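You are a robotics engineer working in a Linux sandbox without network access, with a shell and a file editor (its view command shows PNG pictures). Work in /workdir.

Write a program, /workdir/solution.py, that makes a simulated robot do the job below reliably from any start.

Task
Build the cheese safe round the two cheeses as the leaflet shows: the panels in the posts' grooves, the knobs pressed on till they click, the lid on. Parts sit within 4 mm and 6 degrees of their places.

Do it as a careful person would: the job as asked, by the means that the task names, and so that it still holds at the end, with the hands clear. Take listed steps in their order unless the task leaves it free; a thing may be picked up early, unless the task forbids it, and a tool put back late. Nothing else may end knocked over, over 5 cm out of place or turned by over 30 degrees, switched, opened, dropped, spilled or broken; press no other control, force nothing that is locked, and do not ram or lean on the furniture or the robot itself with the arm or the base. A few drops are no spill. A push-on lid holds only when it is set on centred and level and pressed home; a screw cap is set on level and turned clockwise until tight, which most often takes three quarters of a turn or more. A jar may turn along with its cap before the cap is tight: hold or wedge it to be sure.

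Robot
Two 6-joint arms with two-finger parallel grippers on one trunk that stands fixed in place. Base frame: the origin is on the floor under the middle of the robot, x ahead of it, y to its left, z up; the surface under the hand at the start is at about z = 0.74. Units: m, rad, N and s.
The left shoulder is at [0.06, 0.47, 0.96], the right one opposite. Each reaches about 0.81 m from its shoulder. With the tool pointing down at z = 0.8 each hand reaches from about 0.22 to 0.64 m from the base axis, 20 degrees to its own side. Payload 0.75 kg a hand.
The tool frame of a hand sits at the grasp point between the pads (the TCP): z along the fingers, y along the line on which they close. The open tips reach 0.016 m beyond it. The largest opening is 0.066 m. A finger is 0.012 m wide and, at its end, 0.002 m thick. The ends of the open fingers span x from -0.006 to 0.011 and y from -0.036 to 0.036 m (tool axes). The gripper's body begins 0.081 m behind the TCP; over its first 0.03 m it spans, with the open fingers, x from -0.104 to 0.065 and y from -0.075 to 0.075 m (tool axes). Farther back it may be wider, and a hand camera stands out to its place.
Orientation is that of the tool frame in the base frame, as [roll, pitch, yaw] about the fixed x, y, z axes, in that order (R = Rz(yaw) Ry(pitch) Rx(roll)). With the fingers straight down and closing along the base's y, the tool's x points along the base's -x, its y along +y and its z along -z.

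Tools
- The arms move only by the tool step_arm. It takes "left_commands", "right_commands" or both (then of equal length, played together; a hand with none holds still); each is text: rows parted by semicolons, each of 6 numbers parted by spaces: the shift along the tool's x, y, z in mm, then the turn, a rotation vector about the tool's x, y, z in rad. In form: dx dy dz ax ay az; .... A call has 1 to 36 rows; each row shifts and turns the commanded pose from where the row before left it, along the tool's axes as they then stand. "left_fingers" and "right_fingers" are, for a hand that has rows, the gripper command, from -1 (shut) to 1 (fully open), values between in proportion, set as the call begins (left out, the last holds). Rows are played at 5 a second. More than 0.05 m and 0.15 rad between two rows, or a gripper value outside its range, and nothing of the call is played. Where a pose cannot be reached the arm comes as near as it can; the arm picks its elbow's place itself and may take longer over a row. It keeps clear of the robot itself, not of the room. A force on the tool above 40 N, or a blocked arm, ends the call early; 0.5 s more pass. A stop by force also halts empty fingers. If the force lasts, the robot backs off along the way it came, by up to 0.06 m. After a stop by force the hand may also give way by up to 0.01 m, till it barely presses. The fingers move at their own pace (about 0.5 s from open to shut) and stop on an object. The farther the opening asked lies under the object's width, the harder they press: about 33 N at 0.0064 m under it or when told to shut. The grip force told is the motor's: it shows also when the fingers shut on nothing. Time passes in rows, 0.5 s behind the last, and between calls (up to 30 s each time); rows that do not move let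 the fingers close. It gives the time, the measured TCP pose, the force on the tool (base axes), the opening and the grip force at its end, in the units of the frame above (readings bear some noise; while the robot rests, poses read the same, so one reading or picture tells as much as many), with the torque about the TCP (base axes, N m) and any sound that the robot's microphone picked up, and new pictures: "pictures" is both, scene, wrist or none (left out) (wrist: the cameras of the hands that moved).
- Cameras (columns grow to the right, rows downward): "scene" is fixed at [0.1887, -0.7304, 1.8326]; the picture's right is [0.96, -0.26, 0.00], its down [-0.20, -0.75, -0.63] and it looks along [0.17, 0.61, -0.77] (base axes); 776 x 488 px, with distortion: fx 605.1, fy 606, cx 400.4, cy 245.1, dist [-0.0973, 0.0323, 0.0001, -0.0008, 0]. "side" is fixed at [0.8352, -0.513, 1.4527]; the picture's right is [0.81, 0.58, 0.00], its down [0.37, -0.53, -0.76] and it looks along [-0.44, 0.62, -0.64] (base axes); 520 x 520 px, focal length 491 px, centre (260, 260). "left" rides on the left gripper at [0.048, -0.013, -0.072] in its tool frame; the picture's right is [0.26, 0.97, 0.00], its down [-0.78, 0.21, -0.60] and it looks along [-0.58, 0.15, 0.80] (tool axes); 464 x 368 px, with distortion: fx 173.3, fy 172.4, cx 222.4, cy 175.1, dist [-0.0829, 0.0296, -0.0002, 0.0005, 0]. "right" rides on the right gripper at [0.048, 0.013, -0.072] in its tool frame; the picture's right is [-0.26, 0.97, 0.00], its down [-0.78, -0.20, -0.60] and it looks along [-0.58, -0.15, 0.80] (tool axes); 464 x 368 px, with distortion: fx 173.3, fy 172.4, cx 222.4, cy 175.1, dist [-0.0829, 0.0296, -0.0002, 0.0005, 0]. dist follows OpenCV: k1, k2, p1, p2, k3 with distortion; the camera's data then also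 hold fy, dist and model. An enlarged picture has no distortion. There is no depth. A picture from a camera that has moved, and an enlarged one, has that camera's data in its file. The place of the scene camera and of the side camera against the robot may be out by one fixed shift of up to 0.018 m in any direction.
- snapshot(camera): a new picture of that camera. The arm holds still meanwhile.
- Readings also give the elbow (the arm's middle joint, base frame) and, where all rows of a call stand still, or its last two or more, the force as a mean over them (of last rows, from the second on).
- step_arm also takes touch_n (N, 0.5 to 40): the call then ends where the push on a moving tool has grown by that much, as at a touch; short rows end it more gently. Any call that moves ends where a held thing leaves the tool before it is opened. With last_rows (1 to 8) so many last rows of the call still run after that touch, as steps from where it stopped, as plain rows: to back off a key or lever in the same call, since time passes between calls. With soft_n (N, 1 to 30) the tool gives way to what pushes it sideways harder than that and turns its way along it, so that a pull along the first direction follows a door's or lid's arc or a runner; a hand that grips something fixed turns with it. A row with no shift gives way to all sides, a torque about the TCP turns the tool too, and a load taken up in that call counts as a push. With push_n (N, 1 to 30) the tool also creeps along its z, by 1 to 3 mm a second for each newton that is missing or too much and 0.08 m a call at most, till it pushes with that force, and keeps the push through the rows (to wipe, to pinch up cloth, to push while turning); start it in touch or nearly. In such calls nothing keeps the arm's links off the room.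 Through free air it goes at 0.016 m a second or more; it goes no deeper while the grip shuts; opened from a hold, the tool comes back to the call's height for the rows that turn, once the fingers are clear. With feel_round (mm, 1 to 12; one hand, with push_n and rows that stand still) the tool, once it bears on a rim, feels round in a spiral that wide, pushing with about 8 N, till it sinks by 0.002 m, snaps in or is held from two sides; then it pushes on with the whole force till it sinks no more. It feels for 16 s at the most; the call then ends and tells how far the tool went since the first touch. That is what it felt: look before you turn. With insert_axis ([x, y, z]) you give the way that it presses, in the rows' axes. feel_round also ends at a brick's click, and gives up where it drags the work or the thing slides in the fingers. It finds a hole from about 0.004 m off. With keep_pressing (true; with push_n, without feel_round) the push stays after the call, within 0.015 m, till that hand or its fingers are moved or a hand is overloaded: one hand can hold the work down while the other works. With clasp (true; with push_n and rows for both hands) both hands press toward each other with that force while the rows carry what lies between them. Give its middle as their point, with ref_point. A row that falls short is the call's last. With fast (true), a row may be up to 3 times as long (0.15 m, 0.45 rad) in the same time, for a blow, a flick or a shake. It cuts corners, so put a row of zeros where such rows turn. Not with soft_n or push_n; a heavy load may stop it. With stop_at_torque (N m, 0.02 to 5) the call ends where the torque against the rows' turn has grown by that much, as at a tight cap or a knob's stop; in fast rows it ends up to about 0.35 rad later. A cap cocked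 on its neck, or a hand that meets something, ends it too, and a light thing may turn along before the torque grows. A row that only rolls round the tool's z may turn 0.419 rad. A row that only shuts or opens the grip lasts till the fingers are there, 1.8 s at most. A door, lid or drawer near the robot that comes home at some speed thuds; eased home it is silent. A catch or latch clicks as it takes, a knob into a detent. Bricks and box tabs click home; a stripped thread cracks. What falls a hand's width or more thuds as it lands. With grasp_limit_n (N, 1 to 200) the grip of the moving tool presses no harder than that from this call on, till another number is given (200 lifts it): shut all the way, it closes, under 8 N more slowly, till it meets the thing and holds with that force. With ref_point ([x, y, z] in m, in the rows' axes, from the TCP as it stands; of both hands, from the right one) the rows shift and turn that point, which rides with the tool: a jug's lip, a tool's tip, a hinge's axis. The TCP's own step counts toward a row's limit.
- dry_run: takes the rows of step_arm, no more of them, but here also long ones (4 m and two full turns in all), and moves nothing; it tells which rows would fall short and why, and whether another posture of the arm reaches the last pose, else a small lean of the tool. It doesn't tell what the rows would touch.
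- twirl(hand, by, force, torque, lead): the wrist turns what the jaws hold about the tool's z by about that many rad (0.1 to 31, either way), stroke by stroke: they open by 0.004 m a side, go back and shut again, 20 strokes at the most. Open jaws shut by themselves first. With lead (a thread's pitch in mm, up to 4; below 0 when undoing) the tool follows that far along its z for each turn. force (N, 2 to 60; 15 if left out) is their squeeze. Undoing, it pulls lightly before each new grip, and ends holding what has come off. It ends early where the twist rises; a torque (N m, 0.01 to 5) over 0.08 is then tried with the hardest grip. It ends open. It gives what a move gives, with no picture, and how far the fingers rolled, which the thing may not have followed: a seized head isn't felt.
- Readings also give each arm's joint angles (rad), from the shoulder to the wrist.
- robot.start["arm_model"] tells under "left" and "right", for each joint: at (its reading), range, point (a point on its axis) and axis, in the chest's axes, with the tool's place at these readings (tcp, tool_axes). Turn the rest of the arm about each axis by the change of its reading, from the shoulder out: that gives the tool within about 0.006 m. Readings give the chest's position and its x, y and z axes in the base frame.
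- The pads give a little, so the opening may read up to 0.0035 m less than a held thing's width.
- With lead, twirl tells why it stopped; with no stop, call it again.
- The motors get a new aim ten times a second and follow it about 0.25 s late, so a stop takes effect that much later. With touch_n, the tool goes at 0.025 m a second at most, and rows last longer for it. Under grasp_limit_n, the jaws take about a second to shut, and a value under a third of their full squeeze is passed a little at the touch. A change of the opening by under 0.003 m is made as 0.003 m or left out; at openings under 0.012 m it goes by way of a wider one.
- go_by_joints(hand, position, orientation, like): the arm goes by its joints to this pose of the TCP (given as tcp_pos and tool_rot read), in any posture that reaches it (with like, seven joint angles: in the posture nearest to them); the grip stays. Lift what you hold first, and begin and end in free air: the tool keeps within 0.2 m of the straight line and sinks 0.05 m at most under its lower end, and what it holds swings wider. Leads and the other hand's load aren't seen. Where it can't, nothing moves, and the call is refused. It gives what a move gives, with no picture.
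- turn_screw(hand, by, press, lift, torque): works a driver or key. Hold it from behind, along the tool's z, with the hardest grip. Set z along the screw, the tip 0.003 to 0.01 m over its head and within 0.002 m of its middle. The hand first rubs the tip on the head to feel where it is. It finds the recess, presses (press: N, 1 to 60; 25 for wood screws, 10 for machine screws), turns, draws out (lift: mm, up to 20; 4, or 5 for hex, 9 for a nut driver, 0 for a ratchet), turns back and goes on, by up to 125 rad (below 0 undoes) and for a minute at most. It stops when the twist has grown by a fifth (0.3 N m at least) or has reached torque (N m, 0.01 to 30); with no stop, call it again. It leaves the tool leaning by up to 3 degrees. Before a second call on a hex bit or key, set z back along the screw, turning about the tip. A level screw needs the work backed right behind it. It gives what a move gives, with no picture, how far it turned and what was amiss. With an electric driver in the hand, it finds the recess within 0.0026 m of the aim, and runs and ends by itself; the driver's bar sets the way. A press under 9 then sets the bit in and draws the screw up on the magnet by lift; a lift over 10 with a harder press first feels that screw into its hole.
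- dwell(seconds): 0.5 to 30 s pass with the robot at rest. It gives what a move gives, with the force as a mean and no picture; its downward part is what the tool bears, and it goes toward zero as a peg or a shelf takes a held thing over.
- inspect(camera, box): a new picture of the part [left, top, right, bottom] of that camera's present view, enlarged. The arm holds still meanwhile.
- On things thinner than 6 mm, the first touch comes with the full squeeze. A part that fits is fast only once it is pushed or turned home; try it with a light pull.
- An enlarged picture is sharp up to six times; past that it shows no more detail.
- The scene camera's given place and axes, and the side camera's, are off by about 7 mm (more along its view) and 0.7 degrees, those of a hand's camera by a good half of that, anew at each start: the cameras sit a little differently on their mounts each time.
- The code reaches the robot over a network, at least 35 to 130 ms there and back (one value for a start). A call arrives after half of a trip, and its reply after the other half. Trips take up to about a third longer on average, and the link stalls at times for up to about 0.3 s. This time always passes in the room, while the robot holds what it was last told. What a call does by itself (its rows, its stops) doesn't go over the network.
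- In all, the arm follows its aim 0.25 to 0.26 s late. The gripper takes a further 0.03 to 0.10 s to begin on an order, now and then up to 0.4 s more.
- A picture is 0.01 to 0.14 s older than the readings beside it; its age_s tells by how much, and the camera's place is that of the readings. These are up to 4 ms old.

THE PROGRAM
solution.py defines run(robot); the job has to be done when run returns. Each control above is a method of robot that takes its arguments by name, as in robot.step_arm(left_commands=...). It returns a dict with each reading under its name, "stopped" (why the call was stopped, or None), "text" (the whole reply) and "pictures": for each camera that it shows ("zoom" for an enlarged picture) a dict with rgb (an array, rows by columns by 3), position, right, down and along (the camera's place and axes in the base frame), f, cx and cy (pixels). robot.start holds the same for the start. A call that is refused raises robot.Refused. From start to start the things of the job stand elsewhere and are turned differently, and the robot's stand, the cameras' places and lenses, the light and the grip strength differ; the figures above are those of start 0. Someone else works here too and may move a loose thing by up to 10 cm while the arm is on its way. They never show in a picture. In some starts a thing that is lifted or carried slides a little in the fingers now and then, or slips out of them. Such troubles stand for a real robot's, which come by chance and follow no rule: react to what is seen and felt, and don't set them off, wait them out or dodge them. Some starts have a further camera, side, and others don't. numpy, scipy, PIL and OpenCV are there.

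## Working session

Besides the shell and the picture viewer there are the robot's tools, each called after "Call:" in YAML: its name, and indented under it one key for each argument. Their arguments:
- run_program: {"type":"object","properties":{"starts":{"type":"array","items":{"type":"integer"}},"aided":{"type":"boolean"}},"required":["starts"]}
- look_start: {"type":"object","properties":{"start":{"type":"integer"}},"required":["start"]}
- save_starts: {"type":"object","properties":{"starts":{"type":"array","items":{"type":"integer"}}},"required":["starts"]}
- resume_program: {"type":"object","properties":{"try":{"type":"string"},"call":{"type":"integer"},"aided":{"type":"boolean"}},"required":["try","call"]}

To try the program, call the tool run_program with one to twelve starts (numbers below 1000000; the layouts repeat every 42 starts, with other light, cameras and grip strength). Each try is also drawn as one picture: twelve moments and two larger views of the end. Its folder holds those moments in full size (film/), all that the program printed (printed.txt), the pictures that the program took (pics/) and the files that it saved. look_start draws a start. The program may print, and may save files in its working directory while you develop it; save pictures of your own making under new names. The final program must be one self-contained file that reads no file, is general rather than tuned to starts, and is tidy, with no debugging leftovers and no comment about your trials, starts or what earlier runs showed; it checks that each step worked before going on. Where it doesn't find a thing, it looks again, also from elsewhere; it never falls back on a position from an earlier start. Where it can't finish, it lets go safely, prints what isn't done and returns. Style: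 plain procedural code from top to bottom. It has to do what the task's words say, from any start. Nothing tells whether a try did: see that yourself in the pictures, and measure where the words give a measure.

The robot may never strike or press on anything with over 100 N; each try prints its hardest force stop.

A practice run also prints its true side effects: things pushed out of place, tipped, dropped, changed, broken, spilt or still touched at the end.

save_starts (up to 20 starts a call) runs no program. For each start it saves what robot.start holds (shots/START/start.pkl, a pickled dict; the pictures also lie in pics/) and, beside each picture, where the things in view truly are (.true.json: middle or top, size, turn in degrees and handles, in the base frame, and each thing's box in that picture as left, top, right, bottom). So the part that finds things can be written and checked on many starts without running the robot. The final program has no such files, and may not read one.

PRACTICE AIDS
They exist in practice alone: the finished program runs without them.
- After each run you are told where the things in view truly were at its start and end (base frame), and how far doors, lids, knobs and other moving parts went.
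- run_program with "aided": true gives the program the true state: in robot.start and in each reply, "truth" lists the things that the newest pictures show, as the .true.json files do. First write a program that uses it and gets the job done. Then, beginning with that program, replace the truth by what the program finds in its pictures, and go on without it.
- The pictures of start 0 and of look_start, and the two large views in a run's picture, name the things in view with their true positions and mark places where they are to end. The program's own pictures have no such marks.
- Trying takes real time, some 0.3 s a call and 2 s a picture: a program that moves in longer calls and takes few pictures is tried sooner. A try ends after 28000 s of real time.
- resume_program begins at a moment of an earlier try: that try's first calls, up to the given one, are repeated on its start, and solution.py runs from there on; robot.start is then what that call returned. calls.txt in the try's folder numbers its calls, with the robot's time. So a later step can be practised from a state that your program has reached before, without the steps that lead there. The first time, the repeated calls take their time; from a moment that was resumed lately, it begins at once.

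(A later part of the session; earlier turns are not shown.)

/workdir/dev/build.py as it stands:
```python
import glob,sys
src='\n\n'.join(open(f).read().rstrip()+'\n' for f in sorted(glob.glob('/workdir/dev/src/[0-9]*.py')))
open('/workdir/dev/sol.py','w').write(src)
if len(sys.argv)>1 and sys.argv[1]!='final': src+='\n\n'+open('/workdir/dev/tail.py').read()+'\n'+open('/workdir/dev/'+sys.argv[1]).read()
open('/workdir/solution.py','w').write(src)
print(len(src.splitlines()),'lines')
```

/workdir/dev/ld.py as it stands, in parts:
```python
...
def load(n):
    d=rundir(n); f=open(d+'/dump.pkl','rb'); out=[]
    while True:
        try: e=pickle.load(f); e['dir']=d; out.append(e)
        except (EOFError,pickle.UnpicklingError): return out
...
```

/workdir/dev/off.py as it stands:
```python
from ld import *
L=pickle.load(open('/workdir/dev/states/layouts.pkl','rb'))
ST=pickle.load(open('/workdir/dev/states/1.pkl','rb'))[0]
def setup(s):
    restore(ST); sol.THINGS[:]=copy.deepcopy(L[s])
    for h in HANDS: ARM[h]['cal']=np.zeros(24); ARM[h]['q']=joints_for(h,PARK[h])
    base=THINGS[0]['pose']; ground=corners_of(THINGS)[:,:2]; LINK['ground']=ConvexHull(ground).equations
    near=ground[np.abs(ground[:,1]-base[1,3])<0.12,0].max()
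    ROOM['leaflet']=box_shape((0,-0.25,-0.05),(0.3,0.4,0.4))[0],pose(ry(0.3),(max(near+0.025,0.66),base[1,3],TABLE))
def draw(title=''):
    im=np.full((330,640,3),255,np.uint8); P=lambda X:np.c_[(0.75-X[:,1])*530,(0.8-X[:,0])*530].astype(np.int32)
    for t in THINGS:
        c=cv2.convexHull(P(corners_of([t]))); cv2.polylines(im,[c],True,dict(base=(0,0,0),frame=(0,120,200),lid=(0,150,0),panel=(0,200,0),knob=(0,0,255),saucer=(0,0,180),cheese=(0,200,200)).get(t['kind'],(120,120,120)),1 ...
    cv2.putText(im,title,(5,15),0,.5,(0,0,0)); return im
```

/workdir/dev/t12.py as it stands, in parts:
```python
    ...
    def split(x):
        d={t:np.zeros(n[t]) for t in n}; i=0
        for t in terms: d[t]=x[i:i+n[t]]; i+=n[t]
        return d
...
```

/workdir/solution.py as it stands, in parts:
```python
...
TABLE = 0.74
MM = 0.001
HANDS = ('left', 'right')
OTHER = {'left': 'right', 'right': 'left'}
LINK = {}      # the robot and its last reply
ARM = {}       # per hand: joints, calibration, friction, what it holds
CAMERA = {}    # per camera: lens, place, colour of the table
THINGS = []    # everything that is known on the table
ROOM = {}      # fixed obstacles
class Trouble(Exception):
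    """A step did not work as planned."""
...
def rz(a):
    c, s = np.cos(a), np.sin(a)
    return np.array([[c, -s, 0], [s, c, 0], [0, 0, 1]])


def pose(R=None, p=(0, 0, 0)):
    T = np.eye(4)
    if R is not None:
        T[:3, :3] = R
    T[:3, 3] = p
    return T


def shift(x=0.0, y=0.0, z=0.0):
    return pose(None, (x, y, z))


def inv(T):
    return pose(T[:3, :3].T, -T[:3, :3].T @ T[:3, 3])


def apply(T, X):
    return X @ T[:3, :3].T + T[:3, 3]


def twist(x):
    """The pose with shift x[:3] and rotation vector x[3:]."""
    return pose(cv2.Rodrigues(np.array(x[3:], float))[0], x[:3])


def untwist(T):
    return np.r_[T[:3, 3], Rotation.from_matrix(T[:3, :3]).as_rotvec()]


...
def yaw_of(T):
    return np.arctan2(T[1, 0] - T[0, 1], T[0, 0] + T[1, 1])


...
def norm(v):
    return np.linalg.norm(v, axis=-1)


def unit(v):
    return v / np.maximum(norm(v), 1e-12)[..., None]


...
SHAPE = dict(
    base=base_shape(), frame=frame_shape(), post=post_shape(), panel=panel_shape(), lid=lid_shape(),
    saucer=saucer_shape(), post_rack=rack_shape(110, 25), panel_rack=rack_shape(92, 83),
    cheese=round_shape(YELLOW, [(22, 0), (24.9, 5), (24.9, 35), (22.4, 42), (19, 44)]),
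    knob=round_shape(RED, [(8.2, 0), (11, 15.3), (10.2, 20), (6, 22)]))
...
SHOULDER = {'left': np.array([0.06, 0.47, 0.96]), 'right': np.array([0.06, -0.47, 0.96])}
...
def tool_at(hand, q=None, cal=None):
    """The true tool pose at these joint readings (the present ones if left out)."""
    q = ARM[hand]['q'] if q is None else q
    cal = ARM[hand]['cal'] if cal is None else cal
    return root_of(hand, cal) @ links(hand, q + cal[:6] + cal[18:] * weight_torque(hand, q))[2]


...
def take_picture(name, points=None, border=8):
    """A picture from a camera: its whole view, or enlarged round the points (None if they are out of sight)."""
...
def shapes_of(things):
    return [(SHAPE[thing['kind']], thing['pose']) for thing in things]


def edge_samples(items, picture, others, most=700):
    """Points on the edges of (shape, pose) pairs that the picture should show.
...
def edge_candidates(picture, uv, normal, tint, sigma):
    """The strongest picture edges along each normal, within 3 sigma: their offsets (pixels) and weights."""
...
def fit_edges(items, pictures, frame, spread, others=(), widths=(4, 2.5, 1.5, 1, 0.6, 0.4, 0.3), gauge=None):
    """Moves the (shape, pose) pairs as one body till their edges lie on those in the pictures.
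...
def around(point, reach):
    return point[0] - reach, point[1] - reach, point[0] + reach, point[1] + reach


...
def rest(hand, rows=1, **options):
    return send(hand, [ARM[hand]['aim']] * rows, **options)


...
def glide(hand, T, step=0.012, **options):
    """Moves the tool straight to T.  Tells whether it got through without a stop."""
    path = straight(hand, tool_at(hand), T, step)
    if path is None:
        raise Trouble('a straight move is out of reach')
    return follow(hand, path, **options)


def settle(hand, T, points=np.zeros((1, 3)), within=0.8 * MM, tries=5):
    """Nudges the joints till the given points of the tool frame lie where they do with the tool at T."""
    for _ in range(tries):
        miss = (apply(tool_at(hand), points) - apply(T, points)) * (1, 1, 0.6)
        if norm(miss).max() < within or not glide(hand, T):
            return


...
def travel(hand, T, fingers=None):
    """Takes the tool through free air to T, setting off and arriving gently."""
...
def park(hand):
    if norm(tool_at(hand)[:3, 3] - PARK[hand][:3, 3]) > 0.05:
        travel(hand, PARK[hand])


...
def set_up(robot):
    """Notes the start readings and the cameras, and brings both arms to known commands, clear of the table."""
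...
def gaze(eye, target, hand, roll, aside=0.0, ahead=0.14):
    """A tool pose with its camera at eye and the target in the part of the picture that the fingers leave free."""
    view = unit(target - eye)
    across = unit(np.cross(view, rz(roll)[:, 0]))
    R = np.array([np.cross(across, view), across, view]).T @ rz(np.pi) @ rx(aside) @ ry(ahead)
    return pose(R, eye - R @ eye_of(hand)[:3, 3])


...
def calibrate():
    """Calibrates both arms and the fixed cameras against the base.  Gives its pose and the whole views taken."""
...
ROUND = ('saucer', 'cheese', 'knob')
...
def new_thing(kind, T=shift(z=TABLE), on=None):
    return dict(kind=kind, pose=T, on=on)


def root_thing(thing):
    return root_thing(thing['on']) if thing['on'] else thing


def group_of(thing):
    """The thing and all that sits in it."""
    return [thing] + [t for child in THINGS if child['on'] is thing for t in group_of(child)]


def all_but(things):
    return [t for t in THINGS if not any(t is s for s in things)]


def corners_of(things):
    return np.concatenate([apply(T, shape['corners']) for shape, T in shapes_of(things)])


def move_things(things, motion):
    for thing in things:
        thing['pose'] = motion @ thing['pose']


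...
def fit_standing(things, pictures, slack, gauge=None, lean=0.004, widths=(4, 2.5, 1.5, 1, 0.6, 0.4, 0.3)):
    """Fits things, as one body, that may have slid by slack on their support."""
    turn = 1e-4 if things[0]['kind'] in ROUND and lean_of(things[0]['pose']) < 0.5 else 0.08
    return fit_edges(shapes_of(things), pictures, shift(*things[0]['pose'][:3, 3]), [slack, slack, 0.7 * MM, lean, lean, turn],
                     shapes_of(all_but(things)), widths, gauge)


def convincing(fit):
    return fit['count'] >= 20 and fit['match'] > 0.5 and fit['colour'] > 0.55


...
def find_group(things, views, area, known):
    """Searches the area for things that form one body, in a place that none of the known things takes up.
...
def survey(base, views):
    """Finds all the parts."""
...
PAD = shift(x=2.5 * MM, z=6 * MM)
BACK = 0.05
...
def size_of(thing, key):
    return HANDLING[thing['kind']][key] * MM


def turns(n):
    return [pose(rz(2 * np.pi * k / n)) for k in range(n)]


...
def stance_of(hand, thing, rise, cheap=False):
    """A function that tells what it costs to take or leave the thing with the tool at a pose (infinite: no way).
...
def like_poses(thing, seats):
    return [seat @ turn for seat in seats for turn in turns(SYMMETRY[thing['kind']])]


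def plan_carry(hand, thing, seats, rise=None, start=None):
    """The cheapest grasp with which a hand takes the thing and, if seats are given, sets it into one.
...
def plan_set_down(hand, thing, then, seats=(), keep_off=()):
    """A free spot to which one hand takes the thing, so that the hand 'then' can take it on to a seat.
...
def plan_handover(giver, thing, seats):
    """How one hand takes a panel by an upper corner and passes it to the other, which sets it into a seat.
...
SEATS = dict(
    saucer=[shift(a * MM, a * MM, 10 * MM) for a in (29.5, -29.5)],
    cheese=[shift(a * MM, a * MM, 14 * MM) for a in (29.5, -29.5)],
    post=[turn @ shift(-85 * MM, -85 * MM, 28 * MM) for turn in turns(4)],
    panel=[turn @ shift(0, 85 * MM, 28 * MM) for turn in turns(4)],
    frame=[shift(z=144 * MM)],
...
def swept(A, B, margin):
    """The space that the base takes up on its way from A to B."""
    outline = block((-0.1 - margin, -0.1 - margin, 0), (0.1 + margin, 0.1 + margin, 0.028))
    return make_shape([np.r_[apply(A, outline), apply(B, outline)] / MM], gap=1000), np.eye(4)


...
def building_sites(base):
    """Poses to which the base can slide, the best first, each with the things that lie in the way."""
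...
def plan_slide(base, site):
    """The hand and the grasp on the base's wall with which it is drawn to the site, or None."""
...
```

View /workdir/dev/m1.png

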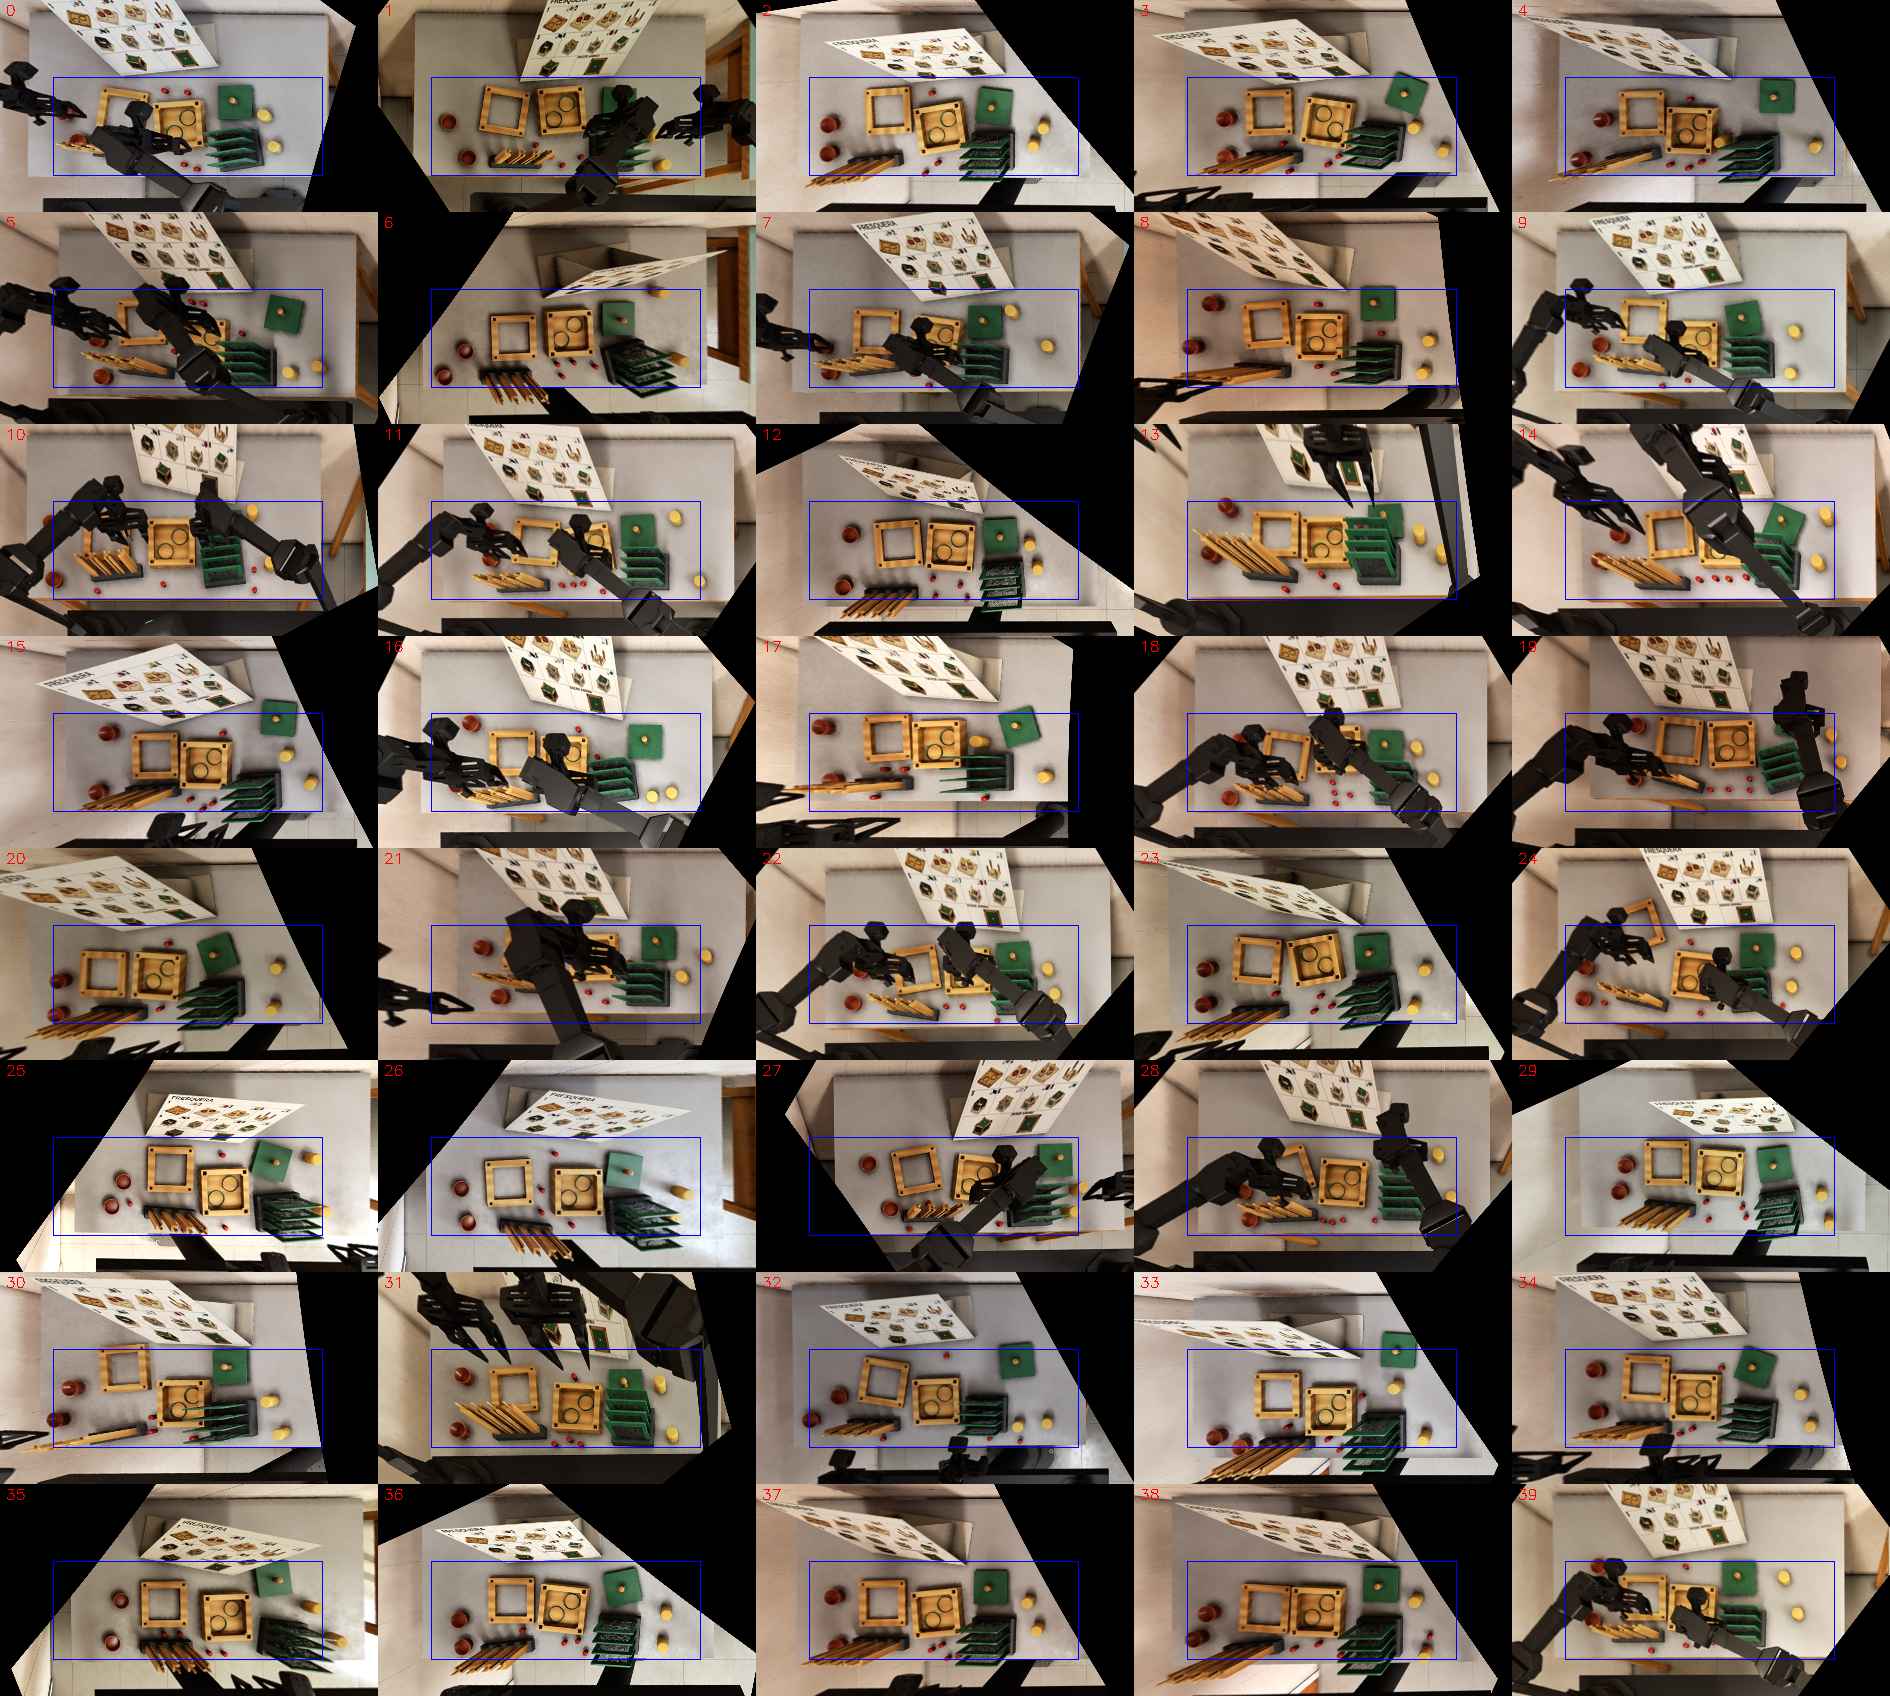

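```bash
cd /workdir/dev
cat > src/75_measure.py <<'E'
# ---------------------------------------------------------------- measuring at close range

class Moved(Trouble):
    """A thing is not where it was; it has been found again."""


def fixed_cameras():
    return [name for name in CAMERA if name not in HANDS]


def close_ups(names, things, margin=8 * MM):
    corners = corners_of(things)
    points = np.concatenate([corners + step for step in margin * np.r_[np.eye(3), -np.eye(3)]])
    return [picture for picture in (take_picture(name, points[::max(1, len(points) // 300)]) for name in names) if picture]


def set_pose(thing, T):
    """Notes a measured pose; for a held thing that also tells how it lies in the hand."""
    thing['pose'] = T
    for hand in HANDS:
        if ARM[hand]['held'] is thing:
            ARM[hand]['grip'] = inv(tool_at(hand)) @ T


def locate(things, hand, pictures):
    """Measures a group of things anew, with the hand's camera as the gauge.  Searches for it if it has moved."""
    fit = fit_standing(things, pictures, 3 * MM, hand, widths=(3, 2, 1.3, 0.8, 0.5, 0.4, 0.3))
    if convincing(fit):
        move_things(things, fit['motion'])
        return
    views = [take_picture(name) for name in [hand] + fixed_cameras()]
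    if find_group(things, views, around(things[0]['pose'][:3, 3], 0.14), all_but(things)):
        raise Moved('the %s has moved' % things[0]['kind'])
    raise Trouble('the %s is not where it was' % things[0]['kind'])


def fit_freely(thing, pictures, hand, frame, spread, starts=()):
    """The best fit of one thing from its noted pose and, if that does not convince, from other starts."""
    best = None
    for start in [np.eye(4)] + [frame @ twist(x) @ inv(frame) for x in starts]:
        fit = fit_edges([(SHAPE[thing['kind']], start @ thing['pose'])], pictures, frame, spread, shapes_of(all_but([thing])),
                        (3, 2, 1.3, 0.8, 0.5, 0.4, 0.3), hand)
        fit['pose'] = fit['motion'] @ start @ thing['pose']
        if best is None or fit['match'] * fit['colour'] > best['match'] * best['colour']:
            best = fit
        if best['match'] > 0.7 and convincing(best):
            break
    if thing['kind'] in ROUND:
        best['pose'] = best['pose'] @ pose(rz(yaw_of(inv(best['pose']) @ thing['pose'])))
    return best


def measure_grip(hand, pictures):
    """Measures how the held thing lies between the pads, where it can slide and swing."""
    thing = ARM[hand]['held']
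    swing = 0.05 if thing['kind'] in ROUND + ('lid', 'frame') else 0.02
    starts = [(x * MM, 0, z * MM, 0, turn, 0) for x, z in ((0, 0), (0, 6), (5, 3), (-5, 3))
              for turn in (0, 0.08, -0.08, 0.2, -0.2)][1:]
    fit = fit_freely(thing, pictures, hand, tool_at(hand) @ PAD, [4 * MM, 1.5 * MM, 4 * MM, swing, 0.1, swing], starts)
    if not convincing(fit):
        raise Trouble('the %s is not seen in the hand' % thing['kind'])
    moved = norm(corners_of([thing]) - apply(fit['pose'], SHAPE[thing['kind']]['corners'])).max()
    set_pose(thing, fit['pose'])
    return moved


def turn_to_grooves(post, pictures):
    """Turns a post's model by quarters till its grooves lie where the pictures show them.  Gives the lead of that turn."""
    scores = []
    for turn in turns(4):
        T, score = post['pose'] @ turn, 0
        for picture in pictures:
            X, uv, normal, tint = edge_samples([(SHAPE['post'], T)], picture, shapes_of(all_but([post])), 3000)
            local = np.abs(apply(inv(T), X))
            groove = (local[:, :2].min(1) < 6 * MM) & (local[:, :2].max(1) > 5 * MM) & (local[:, 2] > 0.07)
            if groove.sum() > 5:
                sigma = max(0.8, 0.4 * MM * picture['lens']['f'][0] / norm(T[:3, 3] + 0.11 * T[:3, 2] - picture['pose'][:3, 3]))
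                found, weight = edge_candidates(picture, uv[groove], normal[groove], tint[groove], sigma)
                score += ((weight * np.exp(-0.5 * (found / sigma) ** 2)).max(1) - 0.25).sum()
        scores.append(score)
    set_pose(post, post['pose'] @ turns(4)[int(np.argmax(scores))])
    return np.diff(np.sort(scores))[-1]
E
cat > src/80_skills.py <<'E'
# ---------------------------------------------------------------- taking and setting

def holds(hand, thing):
    return abs(ARM[hand]['width'] - size_of(thing, 'width')) < (2.9 * MM if size_of(thing, 'width') < 0.01 else 5 * MM)


def lower(hand, T, step=7 * MM, give=3.5 * MM):
    """Moves the tool straight to T in short steps.  Gives how far short of T it was held up, or 0."""
    start = tool_at(hand)
    length = norm(T[:3, 3] - start[:3, 3])
    way, n = unit(T[:3, 3] - start[:3, 3]), int(length / step) + 1
    for left in np.linspace(length, 0, n + 1)[1:]:
        through = glide(hand, shift(*-left * way) @ T, 0.4 * length / n + 1e-4, learn=False)
        short = (T[:3, 3] - tool_at(hand)[:3, 3]) @ way
        if not through or short > left + give:
            return max(short, 1e-4)
    return 0.0


def approach(hand, thing, grasp):
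    """Brings the open fingers round a thing, looking at it on the way."""
    held = ARM[OTHER[hand]]['held'] is thing
    travel(hand, thing['pose'] @ grasp @ shift(z=-BACK), size_of(thing, 'opening'))
    for back in (0.022, 0.0):
        rest(hand)
        before = thing['pose']
        pictures = close_ups([hand], [thing])
        if not held:
            group = group_of(root_thing(thing))
            locate(group, hand, pictures + (close_ups([hand], group) if len(group) > 1 and back else []))
        if held or thing['on']:
            fit = fit_freely(thing, pictures, hand, thing['pose'] @ grasp, [3 * MM] * 3 + [0.04] * 3)
            if not convincing(fit):
                raise Trouble('the %s is not seen clearly' % thing['kind'])
            set_pose(thing, fit['pose'])
        if norm((before @ grasp - thing['pose'] @ grasp)[:3, 3]) > 0.01:
            raise Moved('the %s has moved' % thing['kind'])
        T = thing['pose'] @ grasp
        if back:
            glide(hand, T @ shift(z=-back))
            settle(hand, T @ shift(z=-back), within=1.2 * MM)
        elif lower(hand, T, 0.012, 4 * MM):
            glide(hand, T @ shift(z=-BACK))
            raise Trouble('the fingers met something at the %s' % thing['kind'])
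    settle(hand, T, within=1.0 * MM, tries=3)


def close_on(hand, thing):
    rest(hand, 2, fingers=0.0)
    rest(hand, 2)
    if not holds(hand, thing):
        let_go(hand, size_of(thing, 'opening'))
        raise Trouble('the grip on the %s failed' % thing['kind'])


def take_hold(hand, thing):
    ARM[hand].update(held=thing, grip=inv(tool_at(hand)) @ thing['pose'])
    thing['on'] = None


def let_go(hand, opening):
    """Opens the fingers and draws them back."""
    ARM[hand].update(held=None, grip=None)
    rest(hand, 2, fingers=opening)
    glide(hand, tool_at(hand) @ shift(z=-BACK), 0.008)


def check_hold(hand):
    thing = ARM[hand]['held']
    if not holds(hand, thing):
        ARM[hand].update(held=None, grip=None)
        raise Trouble('the %s has slipped out of the hand' % thing['kind'])


def pick(hand, thing, grasp):
    approach(hand, thing, grasp)
    close_on(hand, thing)
    take_hold(hand, thing)
    glide(hand, shift(z=min(size_of(thing, 'rise'), 0.034)) @ tool_at(hand), 0.005)
    rest(hand)
    check_hold(hand)
    measure_grip(hand, close_ups([hand] + fixed_cameras(), [thing]))


def set_into(hand, seats):
    """Sets the held thing into the seat that suits the grip best, and lets go.  Gives the seat."""
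    thing, base = ARM[hand]['held'], THINGS[0]
    rise, entry = size_of(thing, 'rise'), size_of(thing, 'entry')
    stance = stance_of(hand, thing, rise)
    goal = min(like_poses(thing, seats), key=lambda T: stance(T @ inv(ARM[hand]['grip'])))
    seat = inv(base['pose']) @ goal
    tool = lambda height: shift(z=height) @ base['pose'] @ seat @ inv(ARM[hand]['grip'])
    ends = lambda: apply(ARM[hand]['grip'], size_of(thing, 'ends'))

    def look(names):
        rest(hand)
        check_hold(hand)
        there = [thing, new_thing(thing['kind'], base['pose'] @ seat)] if rise < 0.1 else [thing]
        pictures = close_ups(names, there, 0.015)
        locate(group_of(base), hand, pictures + close_ups([hand], group_of(base)))
        return measure_grip(hand, pictures)

    travel(hand, tool(rise))
    look([hand] + fixed_cameras())
    for attempt in range(4):
        glide(hand, tool(entry + 4 * MM), 0.005)
        settle(hand, tool(entry + 4 * MM), ends(), 1.2 * MM)
        look([hand] + fixed_cameras())
        settle(hand, tool(entry + 4 * MM), ends())
        short = lower(hand, tool(0))
        if short < 3 * MM or thing['kind'] == 'knob':
            break
    else:
        raise Trouble('the %s does not go into its place' % thing['kind'])
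    if thing['kind'] == 'knob':
        for depth in (3, 5, 7, 9, 11):
            glide(hand, tool(-depth * MM), 0.002, learn=False)
        glide(hand, tool(0), 0.002, learn=False)
    let_go(hand, size_of(thing, 'opening'))
    thing['pose'] = base['pose'] @ seat
    return seat


def check_seat(hand, thing, seat):
    """Measures a part that has been let go and notes it as built in if it sits right."""
    base = THINGS[0]
    rest(hand)
    pictures = close_ups([hand] + fixed_cameras(), [thing], 0.015)
    thing['on'] = base
    locate(group_of(base), hand, pictures + close_ups([hand], group_of(base)))
    fit = fit_freely(thing, pictures, hand, thing['pose'], [3 * MM] * 3 + [0.05] * 3)
    thing['pose'] = fit['pose']
    miss = untwist(inv(base['pose'] @ seat) @ fit['pose'])
    if not convincing(fit) or norm(miss[:3]) > 3 * MM or norm(miss[3:]) > 0.07:
        thing['on'] = None
        raise Trouble('the %s does not sit right' % thing['kind'])
    thing['pose'] = base['pose'] @ seat @ twist(miss * (1, 1, 0, 0, 0, 1))


def set_down(hand, T):
    """Stands the held thing on the table at T."""
    thing = ARM[hand]['held']
    tool = lambda height: shift(z=height) @ T @ inv(ARM[hand]['grip'])
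    travel(hand, tool(0.034))
    rest(hand)
    check_hold(hand)
    measure_grip(hand, close_ups([hand], [thing]))
    glide(hand, tool(8 * MM), 0.006)
    lower(hand, tool(-1 * MM), 5 * MM)
    thing['pose'] = pose(rz(yaw_of(thing['pose'])), (*thing['pose'][:2, 3], TABLE))
    let_go(hand, size_of(thing, 'opening'))
    rest(hand)
    locate([thing], hand, close_ups([hand], [thing]))


def hand_over(giver, thing, second, meeting):
    taker = OTHER[giver]
    travel(giver, meeting @ inv(ARM[giver]['grip']))
    rest(giver)
    check_hold(giver)
    measure_grip(giver, close_ups([giver] + fixed_cameras(), [thing]))
    approach(taker, thing, second)
    close_on(taker, thing)
    take_hold(taker, thing)
    let_go(giver, size_of(thing, 'opening'))
    park(giver)
    check_hold(taker)
    measure_grip(taker, close_ups([taker] + fixed_cameras(), [thing]))


def slide_base(hand, grasp, site):
    base = THINGS[0]
    approach(hand, base, grasp)
    close_on(hand, base)
    grip, group = inv(tool_at(hand)) @ base['pose'], group_of(base)
    glide(hand, site @ inv(grip), 0.005, learn=False)
    T = tool_at(hand) @ grip
    move_things(group, pose(rz(yaw_of(T)), (*T[:2, 3], TABLE)) @ inv(base['pose']))
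    glide(hand, tool_at(hand) @ shift(z=-0.5 * MM), learn=False)
    let_go(hand, size_of(base, 'opening'))
    rest(hand)
    locate(group, hand, close_ups([hand] + fixed_cameras(), group))
E
cat > src/90_job.py <<'E'
# ---------------------------------------------------------------- the job

def loose(kind):
    return [t for t in THINGS if t['kind'] == kind and t['on'] is not THINGS[0]]


def free_seats(kind):
    base = THINGS[0]
    taken = [t['pose'][:3, 3] for t in THINGS if t['kind'] == kind and t['on'] is base]
    return [T for T in (base['pose'] @ seat for seat in SEATS[kind]) if all(norm(T[:3, 3] - p) > 0.02 for p in taken)]


def inspect_posts():
    """Finds which way the grooves of the posts in the rack face."""
    for post in loose('post'):
        if not post.get('turned'):
            top = apply(post['pose'], np.array([0, 0, 0.116]))
            travel('left', gaze(top + unit((SHOULDER['left'] - top) * (1, 1, 0)) * 0.02 + (0, 0, 0.17), top, 'left', 0.0))
            rest('left')
            group = group_of(root_thing(post))
            locate(group, 'left', close_ups(['left'], group))
            pictures = close_ups(['left'], [post])
            set_pose(post, fit_freely(post, pictures, 'left', post['pose'], [2 * MM] * 3 + [0.02, 0.02, 0.08])['pose'])
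            post['turned'] = turn_to_grooves(post, pictures) > 3


def move_aside(thing, keep_off):
    (cost, grasp, spot), hand = min(((plan_set_down(hand, thing, 'left', (), keep_off), hand) for hand in HANDS),
                                    key=lambda option: option[0][0])
    if grasp is None:
        raise Trouble('no free spot for the %s' % thing['kind'])
    park(OTHER[hand])
    pick(hand, thing, grasp)
    set_down(hand, spot)


def move_base():
    base = THINGS[0]
    site, blocking = building_sites(base)[0]
    for thing in blocking:
        move_aside(thing, [swept(base['pose'], site, 0.01)])
    if site is not base['pose']:
        hand, grasp = plan_slide(base, site)
        park(OTHER[hand])
        slide_base(hand, grasp, site)


def build_in(kind):
    """Brings one more part of this kind into its place."""
    seats = free_seats(kind)
    if kind == 'post':
        park('right')
        inspect_posts()
    (cost, grasp), hand, thing = min(((plan_carry(hand, t, seats), hand, t) for hand in HANDS for t in loose(kind)),
                                     key=lambda option: option[0][0])
    if cost > 1.5 and kind == 'panel':
        (other, first, second, meeting), panel = min(((plan_handover('right', t, seats), t) for t in loose(kind)),
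                                                     key=lambda option: option[0][0])
        if other + 0.7 < cost:
            park('left')
            pick('right', panel, first)
            hand_over('right', panel, second, meeting)
            return check_seat('left', panel, set_into('left', seats))
    elif cost > 2.5:
        (other, first, spot), giver, part = min(((plan_set_down(giver, t, OTHER[giver], seats), giver, t)
                                                 for t in loose(kind) for giver in HANDS), key=lambda option: option[0][0])
        if other + 1 < cost:
            park(OTHER[giver])
            pick(giver, part, first)
            set_down(giver, spot)
            hand, thing = OTHER[giver], part
            cost, grasp = plan_carry(hand, thing, seats)
    if grasp is None:
        raise Trouble('no way to bring a %s into place' % kind)
    park(OTHER[hand])
    pick(hand, thing, grasp)
    check_seat(hand, thing, set_into(hand, seats))
E
cat > tail.py <<'E'
# ======== development tail (not part of the final program)
import pickle, time, sys, copy, os, traceback
np.set_printoptions(linewidth=200,suppress=True,precision=1)
_LOG=open('log.txt','a'); _DUMP=open('dump.pkl','ab'); _N=dict(call=0,pic=0,t0=time.time(),truth={},depth=0)
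def log(*a): print('%4d %4.0f'%(_N['call'],LINK.get('reply',{}).get('t',0)),*a,file=_LOG,flush=True)
def dump(tag,**kw): pickle.dump(dict(tag=tag,call=_N['call'],**kw),_DUMP); _DUMP.flush()
def slim(p):
    if p is None: return None
    return dict(name=p['name'],id=p.get('id'),lens=p['lens'],pose=p['pose'],q=p['q'],robot=[T for s,T in p['robot']])
class Rec:
    def __init__(s,r): s._r=r; s.start=r.start; s.Refused=r.Refused
    def __getattr__(s,n):
        f=getattr(s._r,n)
        def g(**kw):
            try: r=f(**kw)
            except s.Refused as e: log('   ! refused',n,str(e)[:300]); raise
            _N['call']+=1
            if r.get('truth'): _N['truth']=r['truth']
            extra=[l for l in r['text'].split('\n') if l and not l.startswith(('t:','left_','right_','chest','left joints','right joints'))] if n not in('snapshot','inspect') else []
            if r.get('stopped') or extra: log('   !',n,r.get('stopped'),'|',' / '.join(extra)[:400],[k for k in r if not k.startswith(('left_','right_','chest')) and k not in('t','text','stopped','pictures','truth')])
            return r
        return g
def wrap(name,after=None,before=None):
    f=globals()[name]
    def g(*a,**k):
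        if before: before(*a,**k)
        r=f(*a,**k)
        if after: after(r,*a,**k)
        return r
    globals()[name]=g
def _pic(p,*a,**k):
    if p is None: return
    _N['pic']+=1; p['id']=_N['call']; cv2.imwrite('p%04d.png'%p['id'],p['rgb'][:,:,::-1],[cv2.IMWRITE_PNG_COMPRESSION,1]); dump('pic',pic=slim(p),truth=_N['truth'],things=copy.deepcopy(THINGS),width={h:ARM[h]['width'] for h in HANDS})
wrap('take_picture',_pic)
_KIND={id(v):k for k,v in SHAPE.items()}
def _fit(r,items,pictures,frame,spread,others=(),widths=None,gauge=None):
    dump('fit',items=[(_KIND[id(s)],T) for s,T in items],pics=[slim(p) for p in pictures],frame=frame,spread=spread,others=[(_KIND[id(s)],T) for s,T in others],widths=widths,gauge=gauge,res=r)
    if _N.get('verbose'): log('      fit',_KIND[id(items[0][0])],len(items),[p['id'] for p in pictures],'m%.2f c%.2f n%d'%(r['match'],r['colour'],r['count']),untwist(inv(frame)@r['motion']@frame)*1000)
wrap('fit_edges',_fit)
def state(): return copy.deepcopy(dict(ARM=ARM,CAMERA=CAMERA,THINGS=THINGS,ROOM=ROOM,LINK={k:v for k,v in LINK.items() if k not in('robot','reply')}))
def checkpoint(tag=''): pickle.dump(state(),open('ck%d.pkl'%_N['call'],'wb')); log('=====',tag,'cpu %.0f wall %.0f'%(time.process_time(),time.time()-_N['t0']))
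def resume(robot,folder,call):
    st=pickle.load(open('/workdir/runs/%s/ck%d.pkl'%(folder,call),'rb')); _N['call']=call
    for k in('ARM','CAMERA','ROOM','LINK'): globals()[k].update(st[k])
    THINGS[:]=st['THINGS']; LINK['robot']=Rec(robot); LINK['reply']=robot.start
def _err(h,T): return untwist(inv(T)@tool_at(h))*1000
def _gr(g): return 'tilt %.0f'%np.degrees(np.arccos(-g[2,2]))
wrap('solve_calibration',lambda r,h,s,*a:log('cal',h,len(s),'misfit %.1f'%r[1]) if len(s)>10 else 0)
wrap('base_sighting',lambda r,n,*a:r is None and log('no sight',n))
wrap('find_group',lambda r,things,*a:log('find',things[0]['kind'],'%.2f'%r,things[0]['pose'][:3,3]*1000,'%.1f'%np.degrees(yaw_of(things[0]['pose']))))
wrap('settle',lambda r,h,T,*a,**k:log('    settle',_err(h,T)))
wrap('lower',lambda r,h,T,*a,**k:log('    lower %.1f'%(r*1000),_err(h,T),'F',np.array(LINK['reply'][h+'_contact_force'])))
wrap('approach',None,lambda h,t,g:log('  approach',h,t['kind'],t['pose'][:3,3]*1000,_gr(g)))
wrap('close_on',lambda r,h,t:log('  closed %.1f'%(ARM[h]['width']*1000),LINK['reply'][h+'_gripper_force']))
wrap('measure_grip',lambda r,h,p:log('    grip moved %.1f w %.1f'%(r*1000,ARM[h]['width']*1000)))
wrap('set_into',None,lambda h,s:log('  set_into',h))
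wrap('set_down',None,lambda h,T:log('  set_down',h,T[:3,3]*1000))
wrap('check_seat',lambda r,h,t,s:log('  seated',t['kind'],untwist(inv(THINGS[0]['pose']@s)@t['pose'])*1000))
wrap('turn_to_grooves',lambda r,p,*a:log('  grooves %.1f'%r,'%.0f'%np.degrees(yaw_of(p['pose'])),p['pose'][:2,3]*1000))
wrap('slide_base',lambda r,h,g,s:log('  slid',untwist(inv(s)@THINGS[0]['pose'])*1000))
def guarded(f):
    def run(robot):
        try: f(robot)
        except Exception as e: log(traceback.format_exc()); print('EXC',repr(e)[:200])
        checkpoint('end')
    return run
E
cat > x_a.py <<'E'
RES=None
@guarded
def run(robot):
    if RES: resume(robot,*RES)
    else:
        set_up(Rec(robot)); survey(*calibrate())
    _N['verbose']=True
    for kind in SEATS:
        if kind=='cheese' and 'slid' not in LINK:
            checkpoint('slide'); move_base(); LINK['slid']=1
        while loose(kind):
            checkpoint(kind)
            for k in range(3):
                try: build_in(kind); break
                except Moved as e: log('MOVED',e)
E
python build.py x_a.py; python -c "import ast;ast.parse(open('/workdir/solution.py').read())"
```

```text
1785 lines
```

Call:
run_program:
  starts: [5,31]
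  aided: true

```text
start 5: the program ran to its end; ended at 293 s after 153 calls; force stops 0; side effects: safe dish1 is still touched; picture: runs/011_start5/film.png
truly, at the start (base frame, m): cheese safe base middle [0.44, 0.05, 0.754], turned -90.0 degrees; grooved corner post middle [0.335, 0.382, 0.823], turned -96.0 degrees; grooved corner post middle [0.329, 0.326, 0.823], turned 174.0 degrees; grooved corner post middle [0.323, 0.271, 0.823], turned 174.0 degrees; grooved corner post middle [0.317, 0.215, 0.823], turned -6.0 degrees; gauze panel middle [0.278, -0.166, 0.802], turned -90.0 degrees; gauze panel middle [0.32, -0.165, 0.802], turned -90.0 degrees; gauze panel middle [0.362, -0.165, 0.802], turned -90.0 degrees; gauze panel middle [0.404, -0.165, 0.802], turned -90.0 degrees; small clay saucer middle [0.293, 0.484, 0.75], turned -83.0 degrees; small hard cheese middle [0.343, -0.451, 0.762], turned -128.0 degrees; small clay saucer middle [0.455, 0.507, 0.75], turned 29.0 degrees; small hard cheese middle [0.314, -0.328, 0.762], turned 105.0 degrees; top frame middle [0.537, 0.325, 0.746], turned -87.0 degrees; green safe lid middle [0.578, -0.289, 0.758], turned 169.0 degrees; red corner knob middle [0.627, 0.109, 0.751], turned 167.0 degrees
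truly, at the end (base frame, m): cheese safe base middle [0.44, 0.05, 0.754], turned -90.0 degrees; grooved corner post middle [0.335, 0.382, 0.823], turned -96.0 degrees; grooved corner post middle [0.329, 0.326, 0.823], turned 174.0 degrees; grooved corner post middle [0.323, 0.271, 0.823], turned 174.0 degrees; grooved corner post middle [0.317, 0.215, 0.823], turned -6.0 degrees; gauze panel middle [0.278, -0.166, 0.802], turned -90.0 degrees; gauze panel middle [0.32, -0.165, 0.802], turned -90.0 degrees; gauze panel middle [0.362, -0.165, 0.802], turned -90.0 degrees; gauze panel middle [0.404, -0.165, 0.802], turned -90.0 degrees; small clay saucer middle [0.293, 0.484, 0.75], turned -83.0 degrees; small hard cheese middle [0.343, -0.451, 0.762], turned -128.0 degrees; small clay saucer middle [0.47, 0.021, 0.796], turned -2.0 degrees; small hard cheese middle [0.314, -0.328, 0.762], turned 105.0 degrees; top frame middle [0.537, 0.325, 0.746], turned -87.0 degrees; green safe lid middle [0.578, -0.289, 0.758], turned 169.0 degrees; red corner knob middle [0.627, 0.109, 0.751], turned 167.0 degrees
EXC Trouble('the base is not where it was')

start 31: the program ran to its end; ended at 291 s after 155 calls; force stops 0; side effects: none; picture: runs/011_start31/film.png
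truly, at the start (base frame, m): cheese safe base middle [0.428, 0.08, 0.754], turned -93.0 degrees; grooved corner post middle [0.326, 0.423, 0.823], turned -89.0 degrees; grooved corner post middle [0.327, 0.367, 0.823], turned -179.0 degrees; grooved corner post middle [0.328, 0.311, 0.823], turned -179.0 degrees; grooved corner post middle [0.329, 0.255, 0.823], turned 1.0 degrees; gauze panel middle [0.283, -0.159, 0.802], turned -93.0 degrees; gauze panel middle [0.325, -0.162, 0.802], turned -93.0 degrees; gauze panel middle [0.367, -0.164, 0.802], turned -93.0 degrees; gauze panel middle [0.409, -0.166, 0.802], turned -93.0 degrees; small clay saucer middle [0.337, 0.601, 0.75], turned -147.0 degrees; small hard cheese middle [0.523, -0.282, 0.762], turned -177.0 degrees; small clay saucer middle [0.577, 0.581, 0.75], turned 36.0 degrees; small hard cheese middle [0.302, -0.332, 0.762], turned -72.0 degrees; top frame middle [0.52, 0.365, 0.746], turned -86.0 degrees; green safe lid middle [0.53, -0.128, 0.758], turned -90.0 degrees; red corner knob middle [0.293, 0.118, 0.751], turned -101.0 degrees
truly, at the end (base frame, m): cheese safe base middle [0.428, 0.08, 0.754], turned -93.0 degrees; grooved corner post middle [0.326, 0.423, 0.823], turned -89.0 degrees; grooved corner post middle [0.327, 0.367, 0.823], turned -179.0 degrees; grooved corner post middle [0.328, 0.311, 0.823], turned -179.0 degrees; grooved corner post middle [0.329, 0.255, 0.823], turned 1.0 degrees; gauze panel middle [0.283, -0.159, 0.802], turned -93.0 degrees; gauze panel middle [0.325, -0.162, 0.802], turned -93.0 degrees; gauze panel middle [0.367, -0.164, 0.802], turned -93.0 degrees; gauze panel middle [0.409, -0.166, 0.802], turned -93.0 degrees; small clay saucer middle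 [0.337, 0.601, 0.75], turned -147.0 degrees; small hard cheese middle [0.523, -0.282, 0.762], turned -177.0 degrees; small clay saucer middle [0.458, 0.048, 0.76], turned 8.0 degrees; small hard cheese middle [0.302, -0.332, 0.762], turned -72.0 degrees; top frame middle [0.52, 0.365, 0.746], turned -86.0 degrees; green safe lid middle [0.53, -0.128, 0.758], turned -90.0 degrees; red corner knob middle [0.293, 0.118, 0.751], turned -101.0 degrees
EXC Trouble('the saucer is not where it was')
```

```bash
cd /workdir/runs; cut -c1-220 011_start5/log.txt | grep -v find; cut -c1-220 011_start31/log.txt | grep -v '^.*find' | tail -32
```

```text
  20   45 no sight left
  33   68 no sight left
  83  172 no sight right
  95  191 no sight right
 123  247 ===== saucer cpu 23 wall 162
 123  247   approach left saucer [465.4 493.2 739.3] tilt 14
 126  265       fit saucer 1 [126] m0.72 c1.00 n594 [ 1.1  1.4  1.4 -1.3  1.  -0. ]
 129  269     settle [ 0.3  0.1 -0.1 -2.9  0.2  2.4]
 131  270       fit saucer 1 [131] m0.75 c1.00 n585 [-0.3  0.   0.6 -1.7  1.1 -0. ]
 133  272     lower 0.0 [-0.7 -1.1 -1.2 -3.5 -2.3 -1.9] F [-7.9 -1.5  4.8]
 136  276     settle [ 0.3  0.6  0.5 -1.1 -1.6 -4.1]
 138  278   closed 3.8 23.4
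 143  281       fit saucer 1 [141, 142, 143] m0.75 c0.94 n1417 [ -0.8   0.5  -0.4 -54.2  12.8   9.5]
 143  281     grip moved 3.6 w 3.4
 143  281   set_into left
 150  292       fit base 1 [147, 148, 149, 150] m0.54 c0.49 n1966 [ 0.8  0.9 -0.7 -5.2  2.7  2.5]
 153  292       fit base 1 [152, 153, 151] m0.30 c0.33 n1141 [-2.1 -1.2 -0.6 -0.2  0.4 21. ]
 153  292       fit base 1 [152, 153, 151] m0.30 c0.26 n1177 [ 2.3  0.4 -0.6 -0.2 -0.8 93.3]
 153  292       fit base 1 [152, 153, 151] m0.42 c0.23 n1206 [  2.    0.8   0.    1.   -0.1 -44.5]
 153  292       fit base 1 [152, 153, 151] m0.31 c0.29 n1136 [  4.4  -7.8  -0.    0.8  -0.1 -24.7]
 153  292       fit base 1 [152, 153, 151] m0.76 c0.49 n1166 [ -6.8  -4.8   0.1   4.2   1.  -60.9]
 153  292       fit base 1 [152, 153, 151] m0.36 c0.26 n1254 [  0.8   3.9   0.9  -0.2  -0.5 -72.8]
 153  292       fit base 1 [151, 152, 153] m0.37 c0.30 n1173 [ 4.  -1.9 -0.4 -0.8 -0.8  2.1]
 153  292       fit base 1 [152, 153, 151] m0.28 c0.20 n1202 [ 8.2 -2.6 -0.1  0.4  0.  16.4]
 153  292 Traceback (most recent call last):
  File "solution.py", line 1766, in run
    try: f(robot)
         ~^^^^^^^
  File "solution.py", line 1784, in run
    try: build_in(kind); break
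         ~~~~~~~~^^^^^^
  File "solution.py", line 1701, in build_in
    check_seat(hand, thing, set_into(hand, seats))
                            ~~~~~~~~^^^^^^^^^^^^^
  File "solution.py", line 1730, in g
    r=f(*a,**k)
  File "solution.py", line 1544, in set_into
    look([hand] + fixed_cameras())
    ~~~~^^^^^^^^^^^^^^^^^^^^^^^^^^
  File "solution.py", line 1540, in look
    locate(group_of(base), hand, pictures + close_ups([hand], group_of(base)))
    ~~~~~~^^^^^^^^^^^^^^^^^^^^^^^^^^^^^^^^^^^^^^^^^^^^^^^^^^^^^^^^^^^^^^^^^^^^
  File "solution.py", line 1390, in locate
    raise Trouble('the %s is not where it was' % things[0]['kind'])
<run_path>.Trouble: the base is not where it was

 153  292 ===== end cpu 26 wall 197
 153  290       fit saucer 1 [153] m0.21 c0.23 n602 [ -0.6  -1.1  -0.   -0.2  -0.3 -90.9]
 155  290       fit saucer 1 [154, 155] m0.29 c0.15 n123 [  4.   -2.2   0.   -0.2   0.2 -75.1]
 155  290       fit saucer 1 [154, 155] m0.38 c0.14 n113 [  3.2   1.9   0.1   0.    0.3 -58.8]
 155  290       fit saucer 1 [154, 155] m0.34 c0.17 n140 [  2.8   3.2   0.1  -0.    0.2 -32.9]
 155  290       fit saucer 1 [154, 155] m0.27 c0.32 n166 [ -0.7  -0.8  -0.1   0.1   0.1 -27.8]
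 155  290       fit saucer 1 [154, 155] m0.37 c0.13 n150 [  4.3   2.9   0.1  -0.1   0.1 -22.1]
 155  290       fit saucer 1 [155, 154] m0.62 c0.53 n283 [ -5.3  -8.6  -0.4  -0.7  -0.  110. ]
 155  290       fit saucer 1 [154, 155] m0.37 c0.21 n153 [-1.3  5.8  0.1 -0.2  0.  -1.1]
 155  290       fit saucer 1 [154, 155] m0.42 c0.39 n311 [-0.1  2.5  0.6 -0.3  0.3  8.1]
 155  290 Traceback (most recent call last):
  File "solution.py", line 1766, in run
    try: f(robot)
         ~^^^^^^^
  File "solution.py", line 1784, in run
    try: build_in(kind); break
         ~~~~~~~~^^^^^^
  File "solution.py", line 1700, in build_in
    pick(hand, thing, grasp)
    ~~~~^^^^^^^^^^^^^^^^^^^^
  File "solution.py", line 1516, in pick
    approach(hand, thing, grasp)
    ~~~~~~~~^^^^^^^^^^^^^^^^^^^^
  File "solution.py", line 1730, in g
    r=f(*a,**k)
  File "solution.py", line 1470, in approach
    locate(group, hand, pictures + (close_ups([hand], group) if len(group) > 1 and back else []))
    ~~~~~~^^^^^^^^^^^^^^^^^^^^^^^^^^^^^^^^^^^^^^^^^^^^^^^^^^^^^^^^^^^^^^^^^^^^^^^^^^^^^^^^^^^^^^^
  File "solution.py", line 1390, in locate
    raise Trouble('the %s is not where it was' % things[0]['kind'])
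<run_path>.Trouble: the saucer is not where it was

 155  290 ===== end cpu 27 wall 200
```

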